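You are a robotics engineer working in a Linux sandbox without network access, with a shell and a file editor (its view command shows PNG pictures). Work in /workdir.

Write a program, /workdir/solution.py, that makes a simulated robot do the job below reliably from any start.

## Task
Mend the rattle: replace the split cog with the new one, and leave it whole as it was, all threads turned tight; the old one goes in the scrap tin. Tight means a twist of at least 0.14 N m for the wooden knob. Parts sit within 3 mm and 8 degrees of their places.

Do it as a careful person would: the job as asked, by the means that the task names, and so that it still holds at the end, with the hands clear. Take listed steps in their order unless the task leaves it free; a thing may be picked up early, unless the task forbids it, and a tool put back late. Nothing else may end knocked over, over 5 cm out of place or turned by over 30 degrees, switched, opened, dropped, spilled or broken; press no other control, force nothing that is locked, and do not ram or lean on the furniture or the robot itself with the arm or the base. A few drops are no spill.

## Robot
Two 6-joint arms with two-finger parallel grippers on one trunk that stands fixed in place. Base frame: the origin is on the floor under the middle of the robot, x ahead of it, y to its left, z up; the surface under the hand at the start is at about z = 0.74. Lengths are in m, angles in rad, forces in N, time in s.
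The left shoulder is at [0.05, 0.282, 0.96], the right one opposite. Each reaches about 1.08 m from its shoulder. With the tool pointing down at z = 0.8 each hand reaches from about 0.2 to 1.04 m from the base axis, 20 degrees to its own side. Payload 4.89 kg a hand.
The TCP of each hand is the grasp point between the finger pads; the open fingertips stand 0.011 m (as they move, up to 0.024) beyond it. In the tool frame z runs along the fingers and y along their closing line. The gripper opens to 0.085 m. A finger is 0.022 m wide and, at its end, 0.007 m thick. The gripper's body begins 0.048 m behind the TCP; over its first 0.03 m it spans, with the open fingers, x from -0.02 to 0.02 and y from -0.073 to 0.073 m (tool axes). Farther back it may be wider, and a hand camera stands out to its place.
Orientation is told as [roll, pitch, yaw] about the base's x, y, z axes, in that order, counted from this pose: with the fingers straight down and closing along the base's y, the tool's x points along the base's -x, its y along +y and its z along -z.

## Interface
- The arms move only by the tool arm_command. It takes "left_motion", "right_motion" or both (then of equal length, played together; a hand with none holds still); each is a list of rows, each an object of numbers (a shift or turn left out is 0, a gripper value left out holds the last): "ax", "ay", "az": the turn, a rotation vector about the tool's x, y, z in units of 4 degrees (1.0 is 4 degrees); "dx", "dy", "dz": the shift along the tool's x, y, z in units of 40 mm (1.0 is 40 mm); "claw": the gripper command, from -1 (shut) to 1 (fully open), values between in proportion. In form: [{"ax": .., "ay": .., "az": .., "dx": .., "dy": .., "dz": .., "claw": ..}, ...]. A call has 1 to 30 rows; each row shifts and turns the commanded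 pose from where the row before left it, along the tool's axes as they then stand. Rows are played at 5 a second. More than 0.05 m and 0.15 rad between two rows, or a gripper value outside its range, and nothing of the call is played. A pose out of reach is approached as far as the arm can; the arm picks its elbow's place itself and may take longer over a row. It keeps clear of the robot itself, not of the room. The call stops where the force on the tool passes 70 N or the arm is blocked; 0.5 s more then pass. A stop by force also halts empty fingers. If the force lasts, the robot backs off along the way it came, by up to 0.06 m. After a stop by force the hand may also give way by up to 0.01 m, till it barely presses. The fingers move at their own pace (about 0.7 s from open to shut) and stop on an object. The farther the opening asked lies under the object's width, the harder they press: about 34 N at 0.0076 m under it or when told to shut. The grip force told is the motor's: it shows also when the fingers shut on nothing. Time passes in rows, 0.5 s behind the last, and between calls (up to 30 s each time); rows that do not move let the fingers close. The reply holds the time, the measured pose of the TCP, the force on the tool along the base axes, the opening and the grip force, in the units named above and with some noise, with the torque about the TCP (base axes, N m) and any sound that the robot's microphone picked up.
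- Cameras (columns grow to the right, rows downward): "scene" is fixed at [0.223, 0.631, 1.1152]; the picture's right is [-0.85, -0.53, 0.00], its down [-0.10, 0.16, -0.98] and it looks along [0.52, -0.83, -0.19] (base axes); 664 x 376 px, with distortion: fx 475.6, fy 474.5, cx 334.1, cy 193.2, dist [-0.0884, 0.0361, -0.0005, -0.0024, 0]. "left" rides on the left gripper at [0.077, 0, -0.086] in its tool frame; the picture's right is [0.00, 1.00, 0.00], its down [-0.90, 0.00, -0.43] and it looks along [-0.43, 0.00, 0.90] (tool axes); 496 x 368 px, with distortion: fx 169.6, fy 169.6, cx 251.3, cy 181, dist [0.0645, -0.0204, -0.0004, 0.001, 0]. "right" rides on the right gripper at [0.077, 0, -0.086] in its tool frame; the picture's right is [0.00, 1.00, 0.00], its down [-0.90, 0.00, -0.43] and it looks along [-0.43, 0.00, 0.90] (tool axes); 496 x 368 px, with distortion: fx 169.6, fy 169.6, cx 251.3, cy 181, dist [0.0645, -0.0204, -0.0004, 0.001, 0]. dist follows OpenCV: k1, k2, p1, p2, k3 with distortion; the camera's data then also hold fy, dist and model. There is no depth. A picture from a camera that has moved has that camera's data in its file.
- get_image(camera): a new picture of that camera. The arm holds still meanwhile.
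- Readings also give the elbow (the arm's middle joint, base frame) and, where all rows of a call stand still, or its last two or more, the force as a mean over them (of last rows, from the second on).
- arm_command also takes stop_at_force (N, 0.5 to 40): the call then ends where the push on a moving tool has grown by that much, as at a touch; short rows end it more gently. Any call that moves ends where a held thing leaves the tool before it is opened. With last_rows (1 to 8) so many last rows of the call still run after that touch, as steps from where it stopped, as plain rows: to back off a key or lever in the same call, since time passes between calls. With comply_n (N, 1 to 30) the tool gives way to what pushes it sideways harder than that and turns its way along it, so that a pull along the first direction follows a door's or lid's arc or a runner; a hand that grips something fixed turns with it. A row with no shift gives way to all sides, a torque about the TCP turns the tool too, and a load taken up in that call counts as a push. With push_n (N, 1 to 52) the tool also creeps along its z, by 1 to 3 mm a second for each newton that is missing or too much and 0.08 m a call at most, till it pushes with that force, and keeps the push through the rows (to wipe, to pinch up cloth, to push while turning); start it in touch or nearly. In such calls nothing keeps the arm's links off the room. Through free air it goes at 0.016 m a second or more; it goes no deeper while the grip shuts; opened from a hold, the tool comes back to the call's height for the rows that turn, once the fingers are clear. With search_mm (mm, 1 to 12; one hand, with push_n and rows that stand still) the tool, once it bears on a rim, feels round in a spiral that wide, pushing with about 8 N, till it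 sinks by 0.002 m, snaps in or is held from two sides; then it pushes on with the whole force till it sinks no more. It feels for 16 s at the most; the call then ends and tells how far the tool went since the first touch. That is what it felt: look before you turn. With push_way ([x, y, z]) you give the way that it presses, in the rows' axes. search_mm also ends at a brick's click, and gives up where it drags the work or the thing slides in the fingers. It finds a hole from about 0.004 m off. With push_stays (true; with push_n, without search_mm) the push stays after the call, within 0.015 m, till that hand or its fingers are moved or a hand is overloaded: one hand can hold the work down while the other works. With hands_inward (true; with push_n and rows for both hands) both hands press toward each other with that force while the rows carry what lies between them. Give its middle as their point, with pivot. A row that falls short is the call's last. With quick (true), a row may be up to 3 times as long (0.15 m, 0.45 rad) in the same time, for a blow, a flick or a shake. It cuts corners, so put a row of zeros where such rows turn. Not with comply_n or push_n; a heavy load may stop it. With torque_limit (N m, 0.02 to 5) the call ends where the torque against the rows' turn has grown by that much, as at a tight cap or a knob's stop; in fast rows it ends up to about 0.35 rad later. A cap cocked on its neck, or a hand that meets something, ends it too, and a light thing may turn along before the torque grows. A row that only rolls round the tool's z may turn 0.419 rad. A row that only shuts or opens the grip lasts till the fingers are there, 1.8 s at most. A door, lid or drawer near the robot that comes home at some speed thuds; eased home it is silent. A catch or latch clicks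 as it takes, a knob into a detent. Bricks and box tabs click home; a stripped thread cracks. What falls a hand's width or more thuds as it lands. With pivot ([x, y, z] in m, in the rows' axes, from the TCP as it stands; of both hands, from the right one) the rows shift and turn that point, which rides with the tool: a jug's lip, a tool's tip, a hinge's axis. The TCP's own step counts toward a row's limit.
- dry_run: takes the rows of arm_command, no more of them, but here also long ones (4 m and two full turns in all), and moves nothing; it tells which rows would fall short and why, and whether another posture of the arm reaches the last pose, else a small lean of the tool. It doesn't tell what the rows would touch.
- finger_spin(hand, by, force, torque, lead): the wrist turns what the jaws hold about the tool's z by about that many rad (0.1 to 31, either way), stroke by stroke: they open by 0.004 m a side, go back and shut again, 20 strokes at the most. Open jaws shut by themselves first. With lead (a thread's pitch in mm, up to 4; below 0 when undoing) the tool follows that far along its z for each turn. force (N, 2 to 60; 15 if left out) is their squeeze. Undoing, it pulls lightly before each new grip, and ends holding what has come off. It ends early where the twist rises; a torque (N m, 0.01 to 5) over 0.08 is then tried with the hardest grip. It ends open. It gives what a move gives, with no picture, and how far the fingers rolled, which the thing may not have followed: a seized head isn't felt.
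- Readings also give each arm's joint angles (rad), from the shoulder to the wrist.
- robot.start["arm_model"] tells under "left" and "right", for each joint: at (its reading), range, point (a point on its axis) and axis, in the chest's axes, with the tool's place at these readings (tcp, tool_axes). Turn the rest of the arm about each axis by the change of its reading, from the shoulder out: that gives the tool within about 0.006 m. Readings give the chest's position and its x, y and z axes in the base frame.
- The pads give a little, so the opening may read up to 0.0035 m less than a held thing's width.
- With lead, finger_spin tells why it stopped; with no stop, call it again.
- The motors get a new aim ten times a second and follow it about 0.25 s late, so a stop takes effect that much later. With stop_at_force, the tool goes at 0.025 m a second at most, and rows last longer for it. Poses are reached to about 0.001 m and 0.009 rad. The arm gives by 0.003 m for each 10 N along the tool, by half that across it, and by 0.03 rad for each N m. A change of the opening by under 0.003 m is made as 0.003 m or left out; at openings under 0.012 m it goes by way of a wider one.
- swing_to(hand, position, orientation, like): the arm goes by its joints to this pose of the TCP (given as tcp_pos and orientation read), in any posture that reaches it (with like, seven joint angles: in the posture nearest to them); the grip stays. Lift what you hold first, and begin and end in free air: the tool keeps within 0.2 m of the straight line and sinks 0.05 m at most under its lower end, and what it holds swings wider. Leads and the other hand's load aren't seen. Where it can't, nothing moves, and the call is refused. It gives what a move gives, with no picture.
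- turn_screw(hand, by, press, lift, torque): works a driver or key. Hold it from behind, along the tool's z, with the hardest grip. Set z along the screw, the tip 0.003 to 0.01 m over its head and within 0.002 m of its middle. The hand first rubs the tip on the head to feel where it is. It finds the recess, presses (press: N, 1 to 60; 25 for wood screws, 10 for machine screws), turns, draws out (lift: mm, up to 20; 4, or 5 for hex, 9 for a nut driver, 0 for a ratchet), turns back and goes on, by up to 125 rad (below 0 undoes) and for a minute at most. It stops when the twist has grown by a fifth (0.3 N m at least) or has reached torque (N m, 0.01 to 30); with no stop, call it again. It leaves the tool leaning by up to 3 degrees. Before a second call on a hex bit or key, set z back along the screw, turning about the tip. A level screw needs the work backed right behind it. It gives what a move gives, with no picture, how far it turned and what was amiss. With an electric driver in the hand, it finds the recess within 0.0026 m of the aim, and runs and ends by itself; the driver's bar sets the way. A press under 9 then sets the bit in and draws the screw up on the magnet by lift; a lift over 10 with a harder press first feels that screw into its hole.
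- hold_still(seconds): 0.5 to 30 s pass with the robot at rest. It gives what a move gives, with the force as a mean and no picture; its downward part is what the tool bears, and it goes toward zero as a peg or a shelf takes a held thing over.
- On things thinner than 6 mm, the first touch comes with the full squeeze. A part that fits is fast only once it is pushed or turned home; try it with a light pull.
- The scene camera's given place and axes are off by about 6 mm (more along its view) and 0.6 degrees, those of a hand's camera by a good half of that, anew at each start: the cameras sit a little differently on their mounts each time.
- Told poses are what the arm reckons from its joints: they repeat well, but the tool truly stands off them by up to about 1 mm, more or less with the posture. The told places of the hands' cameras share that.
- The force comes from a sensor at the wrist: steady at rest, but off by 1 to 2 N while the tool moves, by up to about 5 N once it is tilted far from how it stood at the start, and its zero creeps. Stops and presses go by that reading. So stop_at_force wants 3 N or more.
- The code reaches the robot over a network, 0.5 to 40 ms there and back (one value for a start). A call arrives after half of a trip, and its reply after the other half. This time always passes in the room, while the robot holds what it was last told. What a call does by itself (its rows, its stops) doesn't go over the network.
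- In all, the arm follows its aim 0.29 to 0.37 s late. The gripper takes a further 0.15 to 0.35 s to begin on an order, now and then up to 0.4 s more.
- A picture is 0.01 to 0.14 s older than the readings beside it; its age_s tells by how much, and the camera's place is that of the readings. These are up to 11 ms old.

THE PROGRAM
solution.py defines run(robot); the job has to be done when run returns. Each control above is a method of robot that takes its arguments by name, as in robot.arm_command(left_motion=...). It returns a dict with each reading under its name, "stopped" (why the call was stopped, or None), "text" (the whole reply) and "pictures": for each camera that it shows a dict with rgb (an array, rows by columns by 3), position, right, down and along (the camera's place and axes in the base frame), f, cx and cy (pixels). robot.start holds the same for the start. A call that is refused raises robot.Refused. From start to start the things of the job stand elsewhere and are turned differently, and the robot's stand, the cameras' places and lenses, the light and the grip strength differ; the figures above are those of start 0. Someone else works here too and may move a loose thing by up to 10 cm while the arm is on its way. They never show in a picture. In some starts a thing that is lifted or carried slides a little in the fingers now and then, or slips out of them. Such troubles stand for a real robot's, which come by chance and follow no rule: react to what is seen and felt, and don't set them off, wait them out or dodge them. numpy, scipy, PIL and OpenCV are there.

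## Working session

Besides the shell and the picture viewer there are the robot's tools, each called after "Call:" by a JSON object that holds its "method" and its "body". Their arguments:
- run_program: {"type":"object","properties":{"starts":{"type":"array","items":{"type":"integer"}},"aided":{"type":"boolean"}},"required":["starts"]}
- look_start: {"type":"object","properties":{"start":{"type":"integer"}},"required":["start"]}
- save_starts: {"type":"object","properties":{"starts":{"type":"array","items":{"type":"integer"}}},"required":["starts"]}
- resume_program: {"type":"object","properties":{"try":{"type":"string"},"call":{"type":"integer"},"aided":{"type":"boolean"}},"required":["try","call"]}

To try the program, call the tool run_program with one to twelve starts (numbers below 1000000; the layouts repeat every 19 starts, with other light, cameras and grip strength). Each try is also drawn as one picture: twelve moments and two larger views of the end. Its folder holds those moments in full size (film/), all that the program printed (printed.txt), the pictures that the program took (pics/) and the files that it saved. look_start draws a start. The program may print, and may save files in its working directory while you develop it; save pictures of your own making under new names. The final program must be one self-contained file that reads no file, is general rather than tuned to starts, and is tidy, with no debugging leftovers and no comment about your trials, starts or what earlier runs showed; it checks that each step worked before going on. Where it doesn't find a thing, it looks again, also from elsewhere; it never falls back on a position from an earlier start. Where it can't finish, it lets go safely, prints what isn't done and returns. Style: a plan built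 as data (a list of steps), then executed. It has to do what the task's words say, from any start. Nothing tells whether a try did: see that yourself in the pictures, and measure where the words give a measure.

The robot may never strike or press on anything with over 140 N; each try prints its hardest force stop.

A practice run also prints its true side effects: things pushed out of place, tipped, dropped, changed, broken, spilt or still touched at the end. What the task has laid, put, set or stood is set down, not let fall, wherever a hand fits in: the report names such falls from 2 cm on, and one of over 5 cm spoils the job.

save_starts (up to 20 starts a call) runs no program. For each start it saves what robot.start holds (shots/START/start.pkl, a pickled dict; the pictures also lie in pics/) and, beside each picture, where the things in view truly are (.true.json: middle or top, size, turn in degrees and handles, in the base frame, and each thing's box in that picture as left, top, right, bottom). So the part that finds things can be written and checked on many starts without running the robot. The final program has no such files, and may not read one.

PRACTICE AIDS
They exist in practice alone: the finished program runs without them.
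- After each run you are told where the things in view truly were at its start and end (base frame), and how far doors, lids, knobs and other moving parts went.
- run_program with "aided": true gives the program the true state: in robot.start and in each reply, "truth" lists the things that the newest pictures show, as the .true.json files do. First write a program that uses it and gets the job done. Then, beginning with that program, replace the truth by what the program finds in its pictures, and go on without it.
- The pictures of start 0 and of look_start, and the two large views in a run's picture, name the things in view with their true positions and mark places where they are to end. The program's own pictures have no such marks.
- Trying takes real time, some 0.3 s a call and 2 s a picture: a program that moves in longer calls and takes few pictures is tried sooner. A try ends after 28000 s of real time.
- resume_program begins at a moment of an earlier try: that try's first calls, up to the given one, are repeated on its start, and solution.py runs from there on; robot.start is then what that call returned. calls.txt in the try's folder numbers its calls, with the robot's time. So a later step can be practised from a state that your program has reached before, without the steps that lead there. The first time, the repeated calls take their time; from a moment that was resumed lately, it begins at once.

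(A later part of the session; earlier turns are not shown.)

```bash
cd /workdir && cat src/00*.py src/10*.py src/20*.py src/30*.py
```

```text
"""Mend the rattle: take it apart, swap the split cog for the new one, and build it up again.

The left hand does the work and its camera does the looking. Lengths are in m, angles in rad.
"""

from dataclasses import dataclass, replace
from functools import lru_cache

import cv2
import numpy as np
from scipy.optimize import least_squares
from scipy.spatial.transform import Rotation

# ---------------------------------------------------------------- geometry

QUARTER = np.pi / 2
UP = np.array([0.0, 0.0, 1.0])
TOOL_DOWN = np.diag([-1.0, 1.0, -1.0])


class Trouble(Exception):
    """A step did not work as it should."""


class Lost(Trouble):
    """The part in work has got away from the fingers and has to be found again."""


def turn(vector):
    return cv2.Rodrigues(np.asarray(vector, float))[0]


def turn_vector(matrix):
    return Rotation.from_matrix(matrix).as_rotvec()


def about_z(angle):
    return turn([0.0, 0.0, angle])


def about_y(angle):
    return turn([0.0, angle, 0.0])


def wrap(angle, period=2 * np.pi):
    return (angle + period / 2) % period - period / 2


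def flat_distance(a, b):
    return float(np.hypot(a[0] - b[0], a[1] - b[1]))


class Pose:
    """A place and an orientation; `a @ b` chains them and `pose(points)` maps points."""

    def __init__(self, p=(0, 0, 0), R=None):
        self.p = np.array(p, float)
        self.R = np.eye(3) if R is None else np.array(R, float)

    def __matmul__(self, other):
        return Pose(self(other.p), self.R @ other.R)

    def __call__(self, points):
        return np.asarray(points, float) @ self.R.T + self.p

    def inverse(self):
        return Pose(-self.p @ self.R, self.R.T)

    def shifted(self, by):
        return Pose(self.p + by, self.R)

    def raised(self, by):
        return self.shifted(by * UP)

    def at_height(self, z):
        return self.raised(z - self.p[2])

    def nudged(self, change):
        """Shifted by change[:3] and turned by change[3:], both along the outer axes."""
        return Pose(self.p + change[:3], turn(change[3:]) @ self.R)

    @property
    def yaw(self):
        return float(np.arctan2(-self.R[0, 1], self.R[1, 1]))

    @property
    def tilt(self):
        return float(np.arccos(np.clip(self.R[2, 2], -1.0, 1.0)))

    @property
    def level(self):
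        return self.tilt < 0.2


def upright(x, y, z, yaw=0.0):
    return Pose((x, y, z), about_z(yaw))


def tool_at(x, y, z, yaw=0.0, pitch=0.0):
    """A pose of the tool with its closing line level. A pitch above 0 raises the side with the camera."""
    return Pose((x, y, z), about_z(yaw) @ TOOL_DOWN @ about_y(pitch))


def yaw_and_lean(tool):
    """Splits the tool's orientation into a turn about the vertical and a lean that follows it."""
    R = tool.R @ TOOL_DOWN
    yaw = float(np.arctan2(R[1, 0] - R[0, 1], R[0, 0] + R[1, 1]))
    return yaw, turn_vector(R @ about_z(-yaw))


def way_between(start, goal, step, turn_step, start_yaw=None):
    """Tool poses along a straight line, the goal last. The wrist turns through 0, never round the back."""
    (yaw0, lean0), (yaw1, lean1) = yaw_and_lean(start), yaw_and_lean(goal)
    if start_yaw is not None:
        yaw0 = start_yaw
    if abs(wrap(yaw1 - yaw0)) < 0.3:
        yaw1 = yaw0 + wrap(yaw1 - yaw0)
    angle = np.hypot(yaw1 - yaw0, np.linalg.norm(lean1 - lean0))
    count = int(np.ceil(max(np.linalg.norm(goal.p - start.p) / step, angle / turn_step, 1e-9)))
    return [Pose(start.p + share * (goal.p - start.p),
                 turn(lean0 + share * (lean1 - lean0)) @ about_z(yaw0 + share * (yaw1 - yaw0)) @ TOOL_DOWN)
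            for share in np.arange(1, count + 1) / count]


# ---------------------------------------------------------------- solids

def block(x0, x1, y0, y1, z0, z1):
    return np.array([(x, y, z) for x in (x0, x1) for y in (y0, y1) for z in (z0, z1)])


def rings(profile, count=48):
    """Points on a turned body, from its profile of (radius, height) pairs."""
    angle = 2 * np.pi * np.arange(count) / count
    return np.concatenate([np.stack([r * np.cos(angle), r * np.sin(angle), 0 * angle + z], -1) for r, z in profile])


def filled(solids, spacing=0.008):
    """Points spread through convex solids that are given by their corners."""
    shares = np.linspace(0.0, 1.0, 7)[:, None, None, None]
    inner = np.concatenate([(c[:, None] + shares * (c[None] - c[:, None])).reshape(-1, 3) for c in solids])
    kept = np.unique(np.round(inner / spacing), axis=0, return_index=True)[1]
    return np.concatenate([*solids, inner[kept]])


def finger_length(opening):
    """How far the fingertips stand beyond the TCP; they swing back as they open."""
    return float(np.interp(opening, [0.025, 0.035, 0.045, 0.055, 0.065, 0.075, 0.085],
                           [0.0239, 0.023, 0.0216, 0.0199, 0.0173, 0.0144, 0.0107]))


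def gripper_solids(opening):
    """The gripper as convex solids in the tool's frame."""
    tip, half = finger_length(opening), opening / 2
    finger = [
        block(-0.011, 0.011, half, half + 0.008, tip - 0.038, tip),
        np.vstack([block(-0.009, 0.009, half + 0.007, half + 0.012, tip - 0.012, tip - 0.012),
                   block(-0.014, 0.014, half + 0.007, half + 0.021, tip - 0.035, tip - 0.05)]),
        np.vstack([block(-0.02, 0.02, half + 0.001, half + 0.032, tip - 0.042, tip - 0.05),
                   block(-0.02, 0.02, 0.006, 0.064 + 0.11 * opening, -0.08, -0.085)]),
    ]
    palm = np.vstack([block(-0.02, 0.02, -0.018, 0.018, -0.048, -0.05),
                      block(-0.026, 0.026, -0.03, 0.03, -0.06, -0.062),
                      block(-0.036, 0.036, -0.04, 0.04, -0.08, -0.085)])
    return [*finger, *(solid * (1, -1, 1) for solid in finger), palm]


@lru_cache
def hand_points(millimetres):
    """Points all over the gripper at this opening, its camera and the wrist."""
    camera = block(0.04, 0.1, -0.022, 0.022, -0.125, -0.072)
    wrist = rings([(0.043, -0.08), (0.046, -0.15), (0.065, -0.19), (0.065, -0.28)], 8)
    return np.concatenate([filled(gripper_solids(millimetres / 1000)), filled([camera, wrist], 0.015)])


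class Obstacle:
    """A box that the hand has to keep off."""

    def __init__(self, pose, x0, x1, y0, y1, z0, z1):
        self.corners = pose(block(x0, x1, y0, y1, z0, z1))
        self.inward = (pose @ Pose(((x0 + x1) / 2, (y0 + y1) / 2, (z0 + z1) / 2))).inverse()
        self.half = np.array([x1 - x0, y1 - y0, z1 - z0]) / 2

    def distance(self, points):
        """To the nearest of the points; below 0 if one lies inside."""
        beyond = np.abs(self.inward(points)) - self.half
        return float((np.linalg.norm(np.maximum(beyond, 0.0), axis=1) + np.minimum(beyond.max(1), 0.0)).min())


def clearance(points, poses, obstacles):
    swept = np.concatenate([pose(points) for pose in poses])
    return min(obstacle.distance(swept) for obstacle in obstacles)


# ---------------------------------------------------------------- pictures

DARK = 4.0  # added to each colour, so that the logarithms of dark pixels stay calm


class Camera:
    """What is known of one hand's camera: its mount on the tool and the table's colour in it."""

    def __init__(self, tool, picture):
        told = Pose(picture["position"], np.array([picture[k] for k in ("right", "down", "along")]).T)
        self.mount = tool.inverse() @ told
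        self.mount.R = turn(turn_vector(self.mount.R))
        rgb = np.asarray(picture["rgb"], np.float32)
        self.wood = table_colour(rgb)


def table_colour(rgb):
    """The commonest colour in the middle of a picture taken over the table."""
    rows, columns = rgb.shape[:2]
    middle = cv2.blur(rgb, (5, 5))[int(0.3 * rows):int(0.6 * rows), int(0.15 * columns):int(0.85 * columns)]
    middle = middle.reshape(-1, 3) + DARK
    tint = np.log(middle[:, :2] / middle[:, 1:])
    centre = np.median(tint, axis=0)
    for _ in range(3):
        apart = np.linalg.norm(tint - centre, axis=1)
        near = apart <= np.percentile(apart, 50)
        centre = np.median(tint[near], axis=0)
    return np.median(middle[near], axis=0)


class View:
    """One picture of a hand's camera, with the pose of the tool at that moment."""

    def __init__(self, picture, tool, opening, camera):
        self.tool, self.camera = tool, camera
        self.focal = np.array([picture["f"], picture.get("fy", picture["f"])])
        self.centre = np.array([picture["cx"], picture["cy"]])
        self.dist = np.array(picture.get("dist", np.zeros(5)), float)
        rgb = (np.asarray(picture["rgb"], np.float32) + DARK) / camera.wood.astype(np.float32)
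        self.rgb = cv2.GaussianBlur(rgb, (0, 0), 0.6)
        self.clear = np.pad(np.ones(np.subtract(rgb.shape[:2], 4), np.float32), 2)
        for solid in gripper_solids(opening):
            self.blank(self.clear, tool(solid))

    @property
    def eye(self):
        return self.tool @ self.camera.mount

    def project(self, points, eye=None):
        q = (eye or self.eye).inverse()(points)
        depth = np.maximum(q[..., 2], 1e-4)
        x, y = q[..., 0] / depth, q[..., 1] / depth
        k1, k2, p1, p2, k3 = self.dist
        r2 = np.minimum(x * x + y * y, 3.0)
        gain = 1 + r2 * (k1 + r2 * (k2 + r2 * k3))
        return np.stack([x * gain + 2 * p1 * x * y + p2 * (r2 + 2 * x * x),
                         y * gain + 2 * p2 * x * y + p1 * (r2 + 2 * y * y)], -1) * self.focal + self.centre

    def blank(self, image, solid):
        """Sets those pixels of the image to 0 that this convex solid covers."""
        corners = np.clip(self.project(solid), -2000, 2000).round().astype(np.int32)
        cv2.fillConvexPoly(image, cv2.convexHull(corners), 0.0)

    def colours(self, pixels):
        return sample(self.rgb, pixels)

    def shows(self, pixels):
        return sample(self.clear, pixels) > 0.99


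def sample(image, pixels):
    """Interpolates an image at an array of (column, row) pairs."""
    flat = np.clip(pixels, -100, 3000).reshape(-1, 2).astype(np.float32)
    count = len(flat)
    flat = np.concatenate([flat, np.zeros((256 - count % 256, 2), np.float32)]).reshape(-1, 256, 2)
    values = cv2.remap(image, flat, None, cv2.INTER_LINEAR, borderMode=cv2.BORDER_REPLICATE)
    return values.reshape((-1,) + image.shape[2:])[:count].reshape(pixels.shape[:-1] + image.shape[2:])


def tints(rgb):
    """Redness, yellowness and lightness. The first two are 0 for the table's wood, in shadow too."""
    log = np.log(np.maximum(rgb, 1e-3))
    light = log.mean(-1)
    shade = np.minimum(light, 0.0)
    return log[..., 0] - log[..., 1] + 0.04 * shade, log[..., 1] - log[..., 2] + 0.125 * shade, light
```

```bash
cd /workdir && cat src/35*.py src/40*.py src/45*.py src/47*.py
```

```text
# ---------------------------------------------------------------- fitting outlines to pictures

def between(value, zero, one):
    return np.clip((value - zero) / (one - zero), 0.0, 1.0)


def likeness(material, rgb):
    """From 0 to 1: how much these colours look like the material."""
    red, yellow, light = tints(rgb)
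    if material == "paint":
        return between(red - 0.7 * yellow, 0.3, 0.42)
    if material == "brass":
        return between(yellow + 0.4 * np.maximum(light - 0.3, 0.0), 0.28, 0.4) * between(red, 0.25, 0.17)
    if material == "boxwood":
        return between(yellow, 0.05, 0.12) * between(yellow, 0.45, 0.35) * between(red - 0.25 * yellow, 0.13, 0.08)
    if material == "walnut":
        return (between(red - 0.3 * yellow, 0.05, 0.11) * between(red - 0.7 * yellow, 0.42, 0.32)
                * between(light, 0.0, -0.25))
    if material == "grey":
        return between(red + yellow, -0.12, -0.2) * between(red, -0.02, -0.06) * between(red, -0.3, -0.22)
    if material == "paper":
        return between(red + yellow, -0.09, -0.16) * between(red, -0.24, -0.18) * between(light, -0.3, 0.0)
    return between(np.hypot(red, 0.7 * yellow), 0.09, 0.06)


class Edges:
    """Points on a thing's edges, in its own frame, each with a step along its edge.

    Seen from above, the material lies to the left of each step. `contrast` holds two ways to weigh
    the logarithms of red, green and blue; by one of them the material outdoes what lies beyond it.
    """

    def __init__(self, points, steps, contrast, weight=1.0):
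        self.points, self.steps = np.array(points, float), np.array(steps, float)
        self.contrast = np.broadcast_to(np.array(contrast, float), (len(self.points), 2, 3)).copy()
        self.weight = np.broadcast_to(np.array(weight, float), len(self.points)).copy()

    def __add__(self, other):
        return Edges(*(np.concatenate([getattr(self, k), getattr(other, k)])
                       for k in ("points", "steps", "contrast", "weight")))

    def in_picture(self, view, pose, eye=None):
        """Pixels of the points, and unit normals that point away from the material."""
        pixels = view.project(pose(self.points), eye)
        along = view.project(pose(self.points + 1e-4 * self.steps), eye) - pixels
        along /= np.linalg.norm(along, axis=-1, keepdims=True) + 1e-12
        return pixels, np.stack([-along[:, 1], along[:, 0]], -1)


def along_path(corners, z, spacing, contrast, weight=1.0, closed=True):
    corners = np.array(corners, float)
    points, steps = [], []
    for a, b in zip(corners if closed else corners[:-1], np.roll(corners, -1, 0)):
        length = np.linalg.norm(b - a)
        count = max(1, int(length / spacing))
        for share in (np.arange(count) + 1) / (count + 1):
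            points.append([*(a + share * (b - a)), z])
            steps.append([*((b - a) / length), 0.0])
    return Edges(points, steps, contrast, weight)


def around_circle(x, y, z, radius, count, contrast, weight=1.0, hole=False):
    angle = 2 * np.pi * (np.arange(count) + 0.5) / count
    out = np.stack([np.cos(angle), np.sin(angle), 0 * angle], -1)
    return Edges([x, y, z] + radius * out, np.cross(UP, out) * (-1 if hole else 1), contrast, weight)


def rectangle(x0, x1, y0, y1):
    return [(x0, y0), (x1, y0), (x1, y1), (x0, y1)]


EDGE_CONTRAST = 0.06


def measure_edges(view, edges, pixels, normals, reach):
    """For each point: how many pixels along its normal the edge lies, and how clear it is (0 to 1)."""
    offsets = np.arange(-reach - 1.0, reach + 1.01, 0.5)
    spots = pixels[:, None] + offsets[None, :, None] * normals[:, None]
    rgb = view.colours(spots)
    fall = rgb[:, :-2] - rgb[:, 2:]
    relative = np.einsum("psc,pkc->psk", fall / rgb[:, 1:-1], edges.contrast).max(-1)
    size = np.linalg.norm(fall, axis=-1)
    peak = np.zeros(size.shape, bool)
    peak[:, 1:-1] = (size[:, 1:-1] >= size[:, :-2]) & (size[:, 1:-1] > size[:, 2:])
    clarity = np.tanh(np.maximum(relative, 0) / (2 * EDGE_CONTRAST)) * peak
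    best = np.argmax(clarity * np.exp(-0.5 * (offsets[1:-1] / reach) ** 2), 1).clip(1, size.shape[1] - 2)
    row = np.arange(len(best))
    before, at, after = (size[row, best + k] for k in (-1, 0, 1))
    fine = np.clip(0.5 * (before - after) / np.minimum(before - 2 * at + after, -1e-9), -0.5, 0.5)
    shown = view.shows(pixels - 1.5 * normals) & view.shows(pixels + 1.5 * normals)
    return offsets[1:-1][best] + 0.5 * fine, clarity[row, best] * shown, shown


def fit_edges(scene, spread, reaches=(3.0, 2.0, 1.5, 1.5), start=None):
    """Finds the parameters at which a model's edges lie on those in the pictures.

    `scene(parameters)` lists (view, edges, pose of the thing, pose of the camera). The parameters
    are held toward 0 by their `spread`. Also returns the share of visible points that found an edge.
    """
    spread = np.array(spread, float)
    value = np.zeros(len(spread)) if start is None else np.array(start, float)
    support = 0.0
    for reach in reaches:
        items = scene(value)
        probes = [scene(value + 1e-5 * axis) for axis in np.eye(len(value))]
        slopes, offsets, weights, clear, visible = [], [], [], [], []
        for i, (view, edges, pose, eye) in enumerate(items):
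            pixels, normals = edges.in_picture(view, pose, eye)
            offset, clarity, shown = measure_edges(view, edges, pixels, normals, reach)
            moved = [view.project(probe[i][2](probe[i][1].points), probe[i][3]) - pixels for probe in probes]
            slopes.append(np.stack([(m * normals).sum(-1) / 1e-5 for m in moved], -1))
            offsets.append(offset)
            weights.append(clarity * edges.weight)
            clear.append(clarity)
            visible.append(shown)
        slopes, offsets, weights, clear, visible = map(np.concatenate, (slopes, offsets, weights, clear, visible))
        change = np.zeros(len(value))
        for scale in np.array([1.0, 0.5, 0.3, 0.25]) * reach:
            trust = weights / (1 + ((offsets - slopes @ change) / scale) ** 2) ** 2
            change = np.linalg.solve(slopes.T @ (slopes * trust[:, None]) + np.diag(spread ** -2.0),
                                     slopes.T @ (offsets * trust) - value / spread ** 2)
        value = value + change
        found = (np.abs(offsets - slopes @ change) < 0.8) & (clear > 0.25)
        support = found.sum() / max(visible.sum(), 0.35 * len(visible))
    return value, float(support)


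def best_of(view, edges, pose, shifts, turns=(0.0,)):
    """Of all the shifts (base axes) and turns about its own z, the pose with the clearest edges."""
    log = cv2.GaussianBlur(np.log(view.rgb), (0, 0), 0.6)
    slope_u, slope_v = (cv2.Sobel(log, cv2.CV_32F, *order, ksize=3, scale=0.125) for order in ((1, 0), (0, 1)))
    best = (-np.inf, pose)
    for angle in turns:
        turned = Pose(pose.p, pose.R @ about_z(angle))
        normals = edges.in_picture(view, turned)[1]
        pixels = view.project(turned(edges.points)[None] + shifts[:, None])
        fall = -(sample(slope_u, pixels) * normals[:, :1] + sample(slope_v, pixels) * normals[:, 1:])
        relative = np.einsum("spc,pkc->spk", fall, edges.contrast).max(-1)
        clarity = np.tanh(relative / (2 * EDGE_CONTRAST)) * view.shows(pixels)
        scores = clarity @ edges.weight / edges.weight.sum()
        if scores.max() > best[0]:
            best = (float(scores.max()), turned.shifted(shifts[scores.argmax()]))
    return best[1], best[0]


def lattice(reach, step, rise=0.0):
    side = np.arange(-round(reach / step), round(reach / step) + 1) * step
    heights = np.arange(-round(rise / step), round(rise / step) + 1) * step
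    return np.stack(np.meshgrid(side, side, heights), -1).reshape(-1, 3)


def silhouette(body, view, pose, count, contrast, weight=1.0):
    """The outline that a convex body has in this view."""
    angle = 2 * np.pi * np.arange(count) / count
    outward = np.stack([np.cos(angle), np.sin(angle)], -1)
    outermost = np.argmax(view.project(pose(body)) @ outward.T, 0)
    steps = np.stack([outward[:, 1], -outward[:, 0], 0 * angle], -1) @ view.eye.R.T @ pose.R
    return Edges(body[outermost], steps, contrast, weight)


# ---------------------------------------------------------------- the things of the job

# Weights of log red, green and blue by which a material stands out from what lies round it.
REDDER, YELLOWER, GREYER = (1.0, -1.0, 0.0), (0.5, 0.8, -1.3), (-1.2, 0.0, 1.2)
LIGHTER, DARKER = (0.4, 0.3, 0.0), (-0.35, -0.35, 0.0)
PAINT, BOXWOOD, BRASS, WALNUT = (REDDER, LIGHTER), (YELLOWER, LIGHTER), (YELLOWER, LIGHTER), (REDDER, DARKER)
GREY, PAPER, HOLE = (GREYER, DARKER), (GREYER, LIGHTER), (LIGHTER, LIGHTER)


@dataclass(frozen=True, eq=False)
class Thing:
    """Something on the table. Its own frame has its origin in the middle of its foot."""
    name: str
    material: str
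    size: tuple                 # along its own x, y and z
    period: float               # the least turn after which it looks the same; 0 if it is round
    contrast: tuple             # of its outline
    edges: Edges                # on its upper face
    body: np.ndarray = None     # its hull, if it is a turned piece
    seat: Pose = None           # its place in the rattle, from the spindle at the table's height
    width: float = 0.0          # between the pads
    depth: float = 0.0          # of its middle beyond the TCP
    grip_period: float = np.pi  # between the ways that the fingers can close on it

    def outline(self, view, pose):
        if self.period:
            return self.edges
        outline = silhouette(self.body, view, pose, 40, self.contrast)
        return outline + self.edges if self.edges else outline

    def middle(self, pose):
        return pose((0.0, 0.0, self.size[2] / 2))

    def leaning(self, pose, tilt, toward):
        """The pose with the same middle whose axis is tilted so far, and toward that bearing."""
        R = about_z(toward) @ about_y(tilt)
        return Pose(self.middle(pose) - R[:, 2] * self.size[2] / 2, R)

    @property
    def solid(self):
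        x, y, z = self.size
        return block(-x / 2, x / 2, -y / 2, y / 2, 0.0, z) if self.body is None else self.body


COG_HEIGHT, SQUARE = 0.026, 0.0046


def cog_edges(contrast):
    tooth = [(0.0181, 6.7), (0.0261, 17.55), (0.0261, 27.45), (0.0181, 38.3)]
    corners = [about_z(np.radians(45 * k + angle))[:2, 0] * radius for k in range(8) for radius, angle in tooth]
    hole = rectangle(-SQUARE, SQUARE, -SQUARE, SQUARE)[::-1]
    return along_path(corners, COG_HEIGHT, 0.0028, contrast) + along_path(hole, COG_HEIGHT, 0.0022, HOLE, 2.0)


def cheek_edges():
    edges = along_path(rectangle(-0.086, 0.086, -0.024, 0.024), 0.011, 0.004, PAINT)
    for x, y, radius in ((0.066, 0.0156, 0.0037), (0.066, -0.0156, 0.0037), (-0.056, 0.0, 0.0043)):
        edges += around_circle(x, y, 0.011, radius, 10, HOLE, hole=True)
    return edges


LEAFLET_FACE = Pose((0.0, -0.0955, 0.004), turn((np.radians(60), 0.0, 0.0)))


def leaflet_edges():
    face = along_path(rectangle(-0.21, 0.21, 0.0, 0.3), 0.0, 0.012, PAPER)
    return Edges(LEAFLET_FACE(face.points), face.steps @ LEAFLET_FACE.R.T, PAPER)


KNOB = Thing("wooden knob", "walnut", (0.031, 0.031, 0.027), 0.0, WALNUT, None,
             rings([(0.0105, 0.0), (0.0152, 0.007), (0.0154, 0.014), (0.0144, 0.02), (0.0129, 0.0245),
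                    (0.004, 0.027)], 40),
             Pose((0.0, 0.0, 0.161)), 0.032, 0.011, np.pi / 8)
COLLAR = Thing("brass collar", "brass", (0.028, 0.028, 0.01), 0.0, BRASS,
               around_circle(0.0, 0.0, 0.01, 0.0041, 14, HOLE, hole=True),
               rings([(0.0132, 0.0), (0.014, 0.001), (0.014, 0.009), (0.0132, 0.01)], 40),
               Pose((0.0, 0.0, 0.1484)), 0.028, 0.02, np.pi / 8)
CHEEK = Thing("top cheek", "paint", (0.172, 0.048, 0.011), 2 * np.pi, PAINT, cheek_edges(), None,
              Pose((0.056, 0.0, 0.1384), about_y(-0.017)), 0.048, 0.017)
NEW_COG = Thing("new cog", "boxwood", (0.05, 0.05, COG_HEIGHT), QUARTER, BOXWOOD, cog_edges(BOXWOOD),
                rings([(0.0255, 0.0), (0.0255, COG_HEIGHT)], 40), Pose((0.0, 0.0, 0.111)), 0.0496, 0.012, np.pi / 4)
OLD_COG = replace(NEW_COG, name="split cog", material="grey", contrast=GREY, edges=cog_edges(GREY))
TIN = Thing("scrap tin", "grey", (0.13, 0.1, 0.028), np.pi, PAPER,
            along_path(rectangle(-0.065, 0.065, -0.05, 0.05), 0.028, 0.006, PAPER))
LEAFLET = Thing("leaflet", "paper", (0.42, 0.193, 0.265), 2 * np.pi, PAPER, leaflet_edges())

# The rattle, from its spindle at the table's height, with x along its frame.
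SPINDLE_TIP = 0.173
THREAD_START = 0.168
OPEN_FRAME = (along_path(rectangle(0.102, 0.142, -0.024, 0.024), 0.139, 0.004, PAINT)
              + along_path([(0.1, 0.024), (-0.03, 0.024), (-0.03, -0.024), (0.1, -0.024)], 0.111, 0.005, PAINT,
                           closed=False))
FRAME_HEAD = Pose((0.122, 0.0, 0.139))
STAND_BOXES = [(-0.034, 0.165, -0.041, 0.041, 0.0, 0.011), (-0.034, 0.034, -0.041, 0.041, 0.0, 0.041),
               (-0.017, 0.136, -0.017, 0.017, 0.0, 0.1), (-0.004, 0.004, -0.004, 0.004, 0.1, SPINDLE_TIP)]
FRAME_BOXES = [(-0.03, 0.142, -0.024, 0.024, 0.1, 0.111), (0.102, 0.142, -0.024, 0.024, 0.1, 0.139),
               (0.021, 0.102, -0.002, 0.002, 0.111, 0.136), (0.118, 0.126, -0.02, 0.02, 0.139, 0.148)]
TIN_FLOOR = 0.004
TIN_BOXES = [(-0.065, 0.065, -0.05, -0.046, 0.0, 0.028), (-0.065, 0.065, 0.046, 0.05, 0.0, 0.028),
             (-0.065, -0.061, -0.05, 0.05, 0.0, 0.028), (0.061, 0.065, -0.05, 0.05, 0.0, 0.028)]


def obstacles_of(thing, pose):
    if thing is LEAFLET:
        return [Obstacle(pose @ LEAFLET_FACE, -0.212, 0.212, -0.003, 0.303, -0.1, 0.003)]
    if thing is TIN:
        return [Obstacle(pose, *box) for box in TIN_BOXES]
    x, y, z = thing.size
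    return [Obstacle(pose, -x / 2, x / 2, -y / 2, y / 2, 0.0, z)]


# ---------------------------------------------------------------- finding things

CELL = 0.0025


def ground_plan(around, reach):
    side = np.arange(-round(reach / CELL), round(reach / CELL) + 1) * CELL
    return np.stack(np.meshgrid(around[0] + side, around[1] + side, [0.0]), -1)[:, :, 0]


def material_map(view, material, plan, z):
    """How much each cell of the plan looks like the material at this height; 0 where it is not seen."""
    pixels = view.project(plan + z * UP)
    return likeness(material, view.colours(pixels)) * view.shows(pixels)


@lru_cache(maxsize=None)
def stencil(thing, yaw):
    """Weights on a ground plan: they add up to 1 over the thing and to -1 in a band round it."""
    length, breadth = np.array(thing.size[:2]) / 2
    band = np.clip(0.5 * breadth, 0.01, 0.03)
    cells = ground_plan((0.0, 0.0), np.hypot(length, breadth) + 2 * band) @ about_z(yaw)
    x, y = cells[..., 0], cells[..., 1]
    if thing.body is not None:
        beyond = np.hypot(x, y) - length
        inside, outside = beyond < -0.15 * length, (beyond > 0.004) & (beyond < 0.004 + band)
    else:
        beyond = np.maximum(np.abs(x) - length, np.abs(y) - breadth)
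        inside, outside = beyond < 0, (beyond > 0.002) & (beyond < 0.002 + band)
    return (inside / inside.sum() - outside / outside.sum()).astype(np.float32)


def patches(likeness_map, plan, thing, foot, count):
    """The places on the map that are shaped most like the thing, as (score, pose)."""
    yaws = [0.0] if thing.body is not None else np.radians(np.arange(0, 180, 7.5))
    scores = np.array([cv2.filter2D(likeness_map.astype(np.float32), -1, stencil(thing, yaw),
                                    borderType=cv2.BORDER_CONSTANT) for yaw in yaws])
    best, found = scores.max(0), []
    for _ in range(count):
        row, column = np.unravel_index(best.argmax(), best.shape)
        x, y = plan[row, column, :2]
        found.append((float(best[row, column]), upright(x, y, foot, yaws[scores[:, row, column].argmax()])))
        best[np.hypot(plan[..., 0] - x, plan[..., 1] - y) < max(thing.size[1], 0.03)] = -1.0
    return found


def refine(thing, views, pose, spread, reaches=(3.0, 2.0, 1.5, 1.5), axes=np.eye(3), start=None):
    """Fits the thing's pose to the pictures; `spread` holds its shift and turn along the given axes."""
    outlines = [thing.outline(view, pose) for view in views]

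    def changed(change):
        return pose.nudged(np.concatenate([axes @ change[:3], axes @ change[3:]]))

    change, support = fit_edges(
        lambda change: [(view, edges, changed(change), view.eye) for view, edges in zip(views, outlines)],
        np.maximum(spread, 1e-6), reaches, start)
    return changed(change), support


def settle(thing, view, guess, reach):
    """The pose of a thing that lies level within `reach` of the guess, and the support that it has."""
    pixel = np.linalg.norm(guess.p - view.eye.p) / view.focal[0]
    if thing.period == QUARTER:
        turns = np.radians(np.arange(-20, 25, 5))
    elif thing.period:
        turns = np.radians(np.arange(-6, 7, 2))
    else:
        turns = [0.0]
    if thing is CHEEK:
        turns = np.concatenate([turns, turns + np.pi])
    pose = best_of(view, thing.outline(view, guess), guess, lattice(reach, max(pixel, reach / 8)), turns)[0]
    pose, support = refine(thing, [view], pose, (0.004, 0.004, 0.0, 0.0, 0.0, 0.08 if thing.period else 0.0))
    if thing.period == QUARTER:
        pose = squared_up(view, pose)
    return pose, support


def squared_up(view, pose):
    """A cog's teeth repeat every eighth of a turn; the dark corners of its square hole tell which it is."""
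    light = tints(view.colours(view.project(pose(rings([(1.15 * SQUARE, COG_HEIGHT)], 8)))))[2]
    return pose if light[1::2].mean() < light[0::2].mean() else pose @ Pose(R=about_z(np.pi / 4))


def sightings(thing, view, around, reach, foot, count=3):
    """Where the thing may lie with its foot at this height, as (sureness, pose), the surest first."""
    plan = ground_plan(around, reach + max(thing.size[:2]) / 2 + 0.02)
    height = (0.85 if thing.period else 0.55) * thing.size[2]
    found = []
    for score, guess in patches(material_map(view, thing.material, plan, foot + height), plan, thing, foot, count):
        if score > 0.1:
            pose, support = settle(thing, view, guess, 0.006 + 0.05 * thing.size[0] if thing.period else 0.003)
            found.append((score * support, pose))
    return sorted(found, key=lambda sighting: -sighting[0])


def find_leaflet(views, rattle):
    """The pose of the leaflet that leans on its prop somewhere near, facing the robot; None if there is none."""
    x, y = np.meshgrid(np.arange(-0.27, 0.28, 0.06), [-0.03, 0.015, 0.07, 0.15, 0.23])
    sign = np.where((np.abs(x) < 0.22) & (y > 0), 1.0, -1.0).ravel()
    face = LEAFLET_FACE(np.stack([0.93 * x, y, 0 * x], -1).reshape(-1, 3))
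    face[:, 2] = np.maximum(face[:, 2], 0.0)
    places = rattle.p + lattice(0.3, 0.02) + (0.25, 0.0, 0.0)
    paper = [cv2.blur((likeness("paper", view.rgb) - 0.4) * view.clear, (5, 5)) for view in views]
    score, pose = 0.0, None
    for yaw in np.radians(np.arange(-150, -29, 6)):
        points = places[:, None] + face @ about_z(yaw).T
        scores = sum(sample(image, view.project(points)) @ sign for view, image in zip(views, paper))
        if scores.max() > score:
            score, pose = scores.max(), Pose(places[scores.argmax()], about_z(yaw))
    if pose is None:
        return None
    pose, support = refine(LEAFLET, views, pose, (0.02, 0.02, 0.0, 0.0, 0.0, 0.1), (12.0, 8.0, 5.0, 3.0, 2.0))
    return pose if support > 0.3 else None


def knob_end_first(view, cheek):
    """The cheek's pose, turned if need be so that its spindle hole lies at the end with the knob."""
    knob = CHEEK.seat.inverse() @ KNOB.seat.raised(0.015)
    ways = [cheek, cheek @ Pose(R=about_z(np.pi))]
    paint = [likeness("paint", view.colours(view.project((way @ knob)(rings([(0.008, 0.0)], 8))))).mean()
             for way in ways]
    return ways[int(np.argmin(paint))]


def calibrate(camera, views, cheek):
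    """Fits the top cheek's pose and the camera's mount to views from several sides, and corrects the mount."""
    def posed(change):
        return cheek.nudged([*change[:3], 0.0, 0.0, change[3]]), camera.mount.nudged(change[4:])

    def scene(change):
        pose, mount = posed(change)
        return [(view, CHEEK.edges, pose, view.tool @ mount) for view in views]

    change, support = fit_edges(scene, [0.005, 0.005, 0.0003, 0.05] + [0.004] * 3 + [0.008] * 3,
                                (10.0, 8.0, 6.0, 4.0, 3.0, 2.0, 1.5, 1.5))
    pose, camera.mount = posed(change)
    return pose, support


def tin_is_filled(view, tin):
    """Whether the tin's floor, which is smooth when it is empty, shows the dark nooks of a cog."""
    floor = lattice(0.052, 0.002)
    pixels = view.project(tin(floor[np.abs(floor[:, 1]) < 0.037] + TIN_FLOOR * UP))
    nook = int(0.016 * view.focal[0] / np.linalg.norm(view.eye.p - tin.p)) | 1
    darkness = cv2.morphologyEx(tints(view.rgb)[2], cv2.MORPH_BLACKHAT, np.ones((nook, nook)))
    return np.percentile(sample(darkness, pixels) * view.shows(pixels), 99) > 0.45


def frame_seen(view, frame):
    """The pose of the open frame, which can only have turned about its spindle, and the support that it has."""
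    guess = best_of(view, OPEN_FRAME, frame, np.zeros((1, 3)), np.radians(np.arange(-60, 60, 0.5)))[0]
    change, support = fit_edges(lambda change: [(view, OPEN_FRAME, guess.nudged([*change[:2], 0, 0, 0, change[2]]),
                                                 view.eye)], (0.0001, 0.0001, 0.02))
    return guess.nudged([0.0, 0.0, 0.0, 0.0, 0.0, change[2]]), support


# ---------------------------------------------------------------- finding things that have fallen or been moved

BEARINGS = rings([(1.0, 0.0)], 24)[:, :2]


def novelty(thing, before, now, origin):
    """Where the thing's colour shows now but did not before. `origin` is where the thing itself lay then."""
    earlier = cv2.dilate(likeness(thing.material, before.rgb), np.ones((3, 3)))
    before.blank(earlier, origin(thing.solid))
    return np.maximum(likeness(thing.material, now.rgb) - earlier, 0.0)


def likeliest(thing, views, images, plan, heights, obstacles, count):
    """The level poses on which several views agree best, as (score, pose); an image marks the thing in each."""
    found = []
    for z in heights:
        marked = shown = 0.0
        for view, image in zip(views, images):
            clear = view.clear.copy()
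            for obstacle in obstacles:
                if obstacle.corners[:, 2].max() > z:
                    view.blank(clear, np.maximum(obstacle.corners, (-np.inf, -np.inf, z)))
            pixels = view.project(plan + z * UP)
            marked, shown = marked + sample(image * clear, pixels), shown + sample(clear, pixels)
        found += patches(marked / np.maximum(shown, 2.0), plan, thing, z - thing.size[2] / 2, count)
    best = []
    for score, pose in sorted(found, key=lambda entry: -entry[0]):
        if all(flat_distance(pose.p, other.p) > 0.04 for _, other in best):
            best.append((score, pose))
    return best[:count]


def extents(thing, view, middle):
    """How far the patch of the thing's colour round this point reaches in the picture, along each bearing."""
    centre = view.project(middle)
    reach = view.focal[0] * (0.55 * np.linalg.norm(thing.size[1:]) + 0.006) / view.eye.inverse()(middle)[2]
    pixels = centre + lattice(reach, 0.33)[:, :2]
    pixels = pixels[np.linalg.norm(pixels - centre, axis=1) < reach]
    pixels = pixels[likeness(thing.material, view.colours(pixels)) > 0.5]
    return np.sort(np.vstack([pixels, [centre] * 4]) @ BEARINGS.T, 0)[-4]


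def lie_of_disc(thing, views, guess):
    """The pose of a cog or collar, from the outlines of its colour. In doubt it lies level."""
    seen = np.concatenate([extents(thing, view, thing.middle(guess)) for view in views])

    def posed(values):
        tilt, toward = np.hypot(*values[3:5]), np.arctan2(values[4], values[3])
        return thing.leaning(guess.shifted(0.01 * values[:3]), wrap(tilt, np.pi), toward)

    def misfit(values):
        points = posed(values)(thing.body)
        return np.concatenate([(view.project(points) @ BEARINGS.T).max(0) for view in views]) + values[5] - seen

    limits = np.array([2.0, 2.0, 2.0, np.pi, np.pi, 1.0])
    fits = [least_squares(misfit, [0.0, 0.0, 0.0, *lean, 0.0], bounds=(-limits, limits), loss="cauchy", f_scale=0.5,
                          max_nfev=30) for lean in [(0.01, 0.0), *(0.6 * BEARINGS[::6]), *(1.4 * BEARINGS[::4])]]
    return posed(min(fits, key=lambda fit: fit.cost / len(seen) - 0.03 * posed(fit.x).level).x)


def lie_of_knob(views, guess):
    """The knob's pose. Its dark bore shows unless it stands upright."""
    def placed(pose):
        return refine(KNOB, views, pose, (0.003, 0.003, 0.003, 0.0, 0.0, 0.0), (4.0, 3.0, 2.0, 1.5))[0]

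    def bore_darkness(pose):
        darkness = [0.0]
        for view in views:
            toward = view.eye.p - pose.p
            if -pose.R[:, 2] @ toward > 0.15 * np.linalg.norm(toward):
                light = tints(view.colours(view.project(pose(rings([(0.001, 0.0), (0.0075, 0.0)], 12)))))[2]
                darkness.append(np.median(light[12:]) - light[:12].mean())
        return darkness

    pose = placed(guess)
    ways = [KNOB.leaning(pose, QUARTER, toward) for toward in np.radians(np.arange(0, 360, 6))]
    way = max([KNOB.leaning(pose, np.pi, 0.0), *ways], key=lambda way: sum(bore_darkness(way)))
    return placed(way) if max(bore_darkness(way)) > 0.5 else pose


def lie_of_slab(thing, views, guess):
    """The pose of the cheek or the tin, from its edges."""
    fits = [refine(thing, views, guess @ Pose(R=about_z(way)), (0.005, 0.005, 0.005, 0.1, 0.1, 0.05),
                   (8.0, 6.0, 4.0, 3.0, 2.0, 1.5, 1.5)) for way in (0.0, np.pi)]
    return max(fits, key=lambda fit: fit[1])[0]


def lie_of(thing, views, guess, obstacles, table):
    """How the thing lies, from close views of several sides; None if it is not there after all."""
    middle = thing.middle(guess)
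    score, pose = likeliest(thing, views, [likeness(thing.material, view.rgb) for view in views],
                            ground_plan(middle, thing.size[0] / 2 + 0.035),
                            middle[2] + np.arange(-0.021, 0.022, 0.003), obstacles, 1)[0]
    if score < 0.35:
        return None
    if thing is KNOB:
        pose = lie_of_knob(views, pose)
    else:
        pose = lie_of_slab(thing, views, pose) if thing.body is None else lie_of_disc(thing, views, pose)
    if pose.tilt < (0.04 if thing is CHEEK else 0.2):
        pose = thing.leaning(pose, 0.0, pose.yaw)
    afloat = pose(thing.solid)[:, 2].min() - table
    return pose.raised(-afloat) if afloat < 0.006 else pose
```

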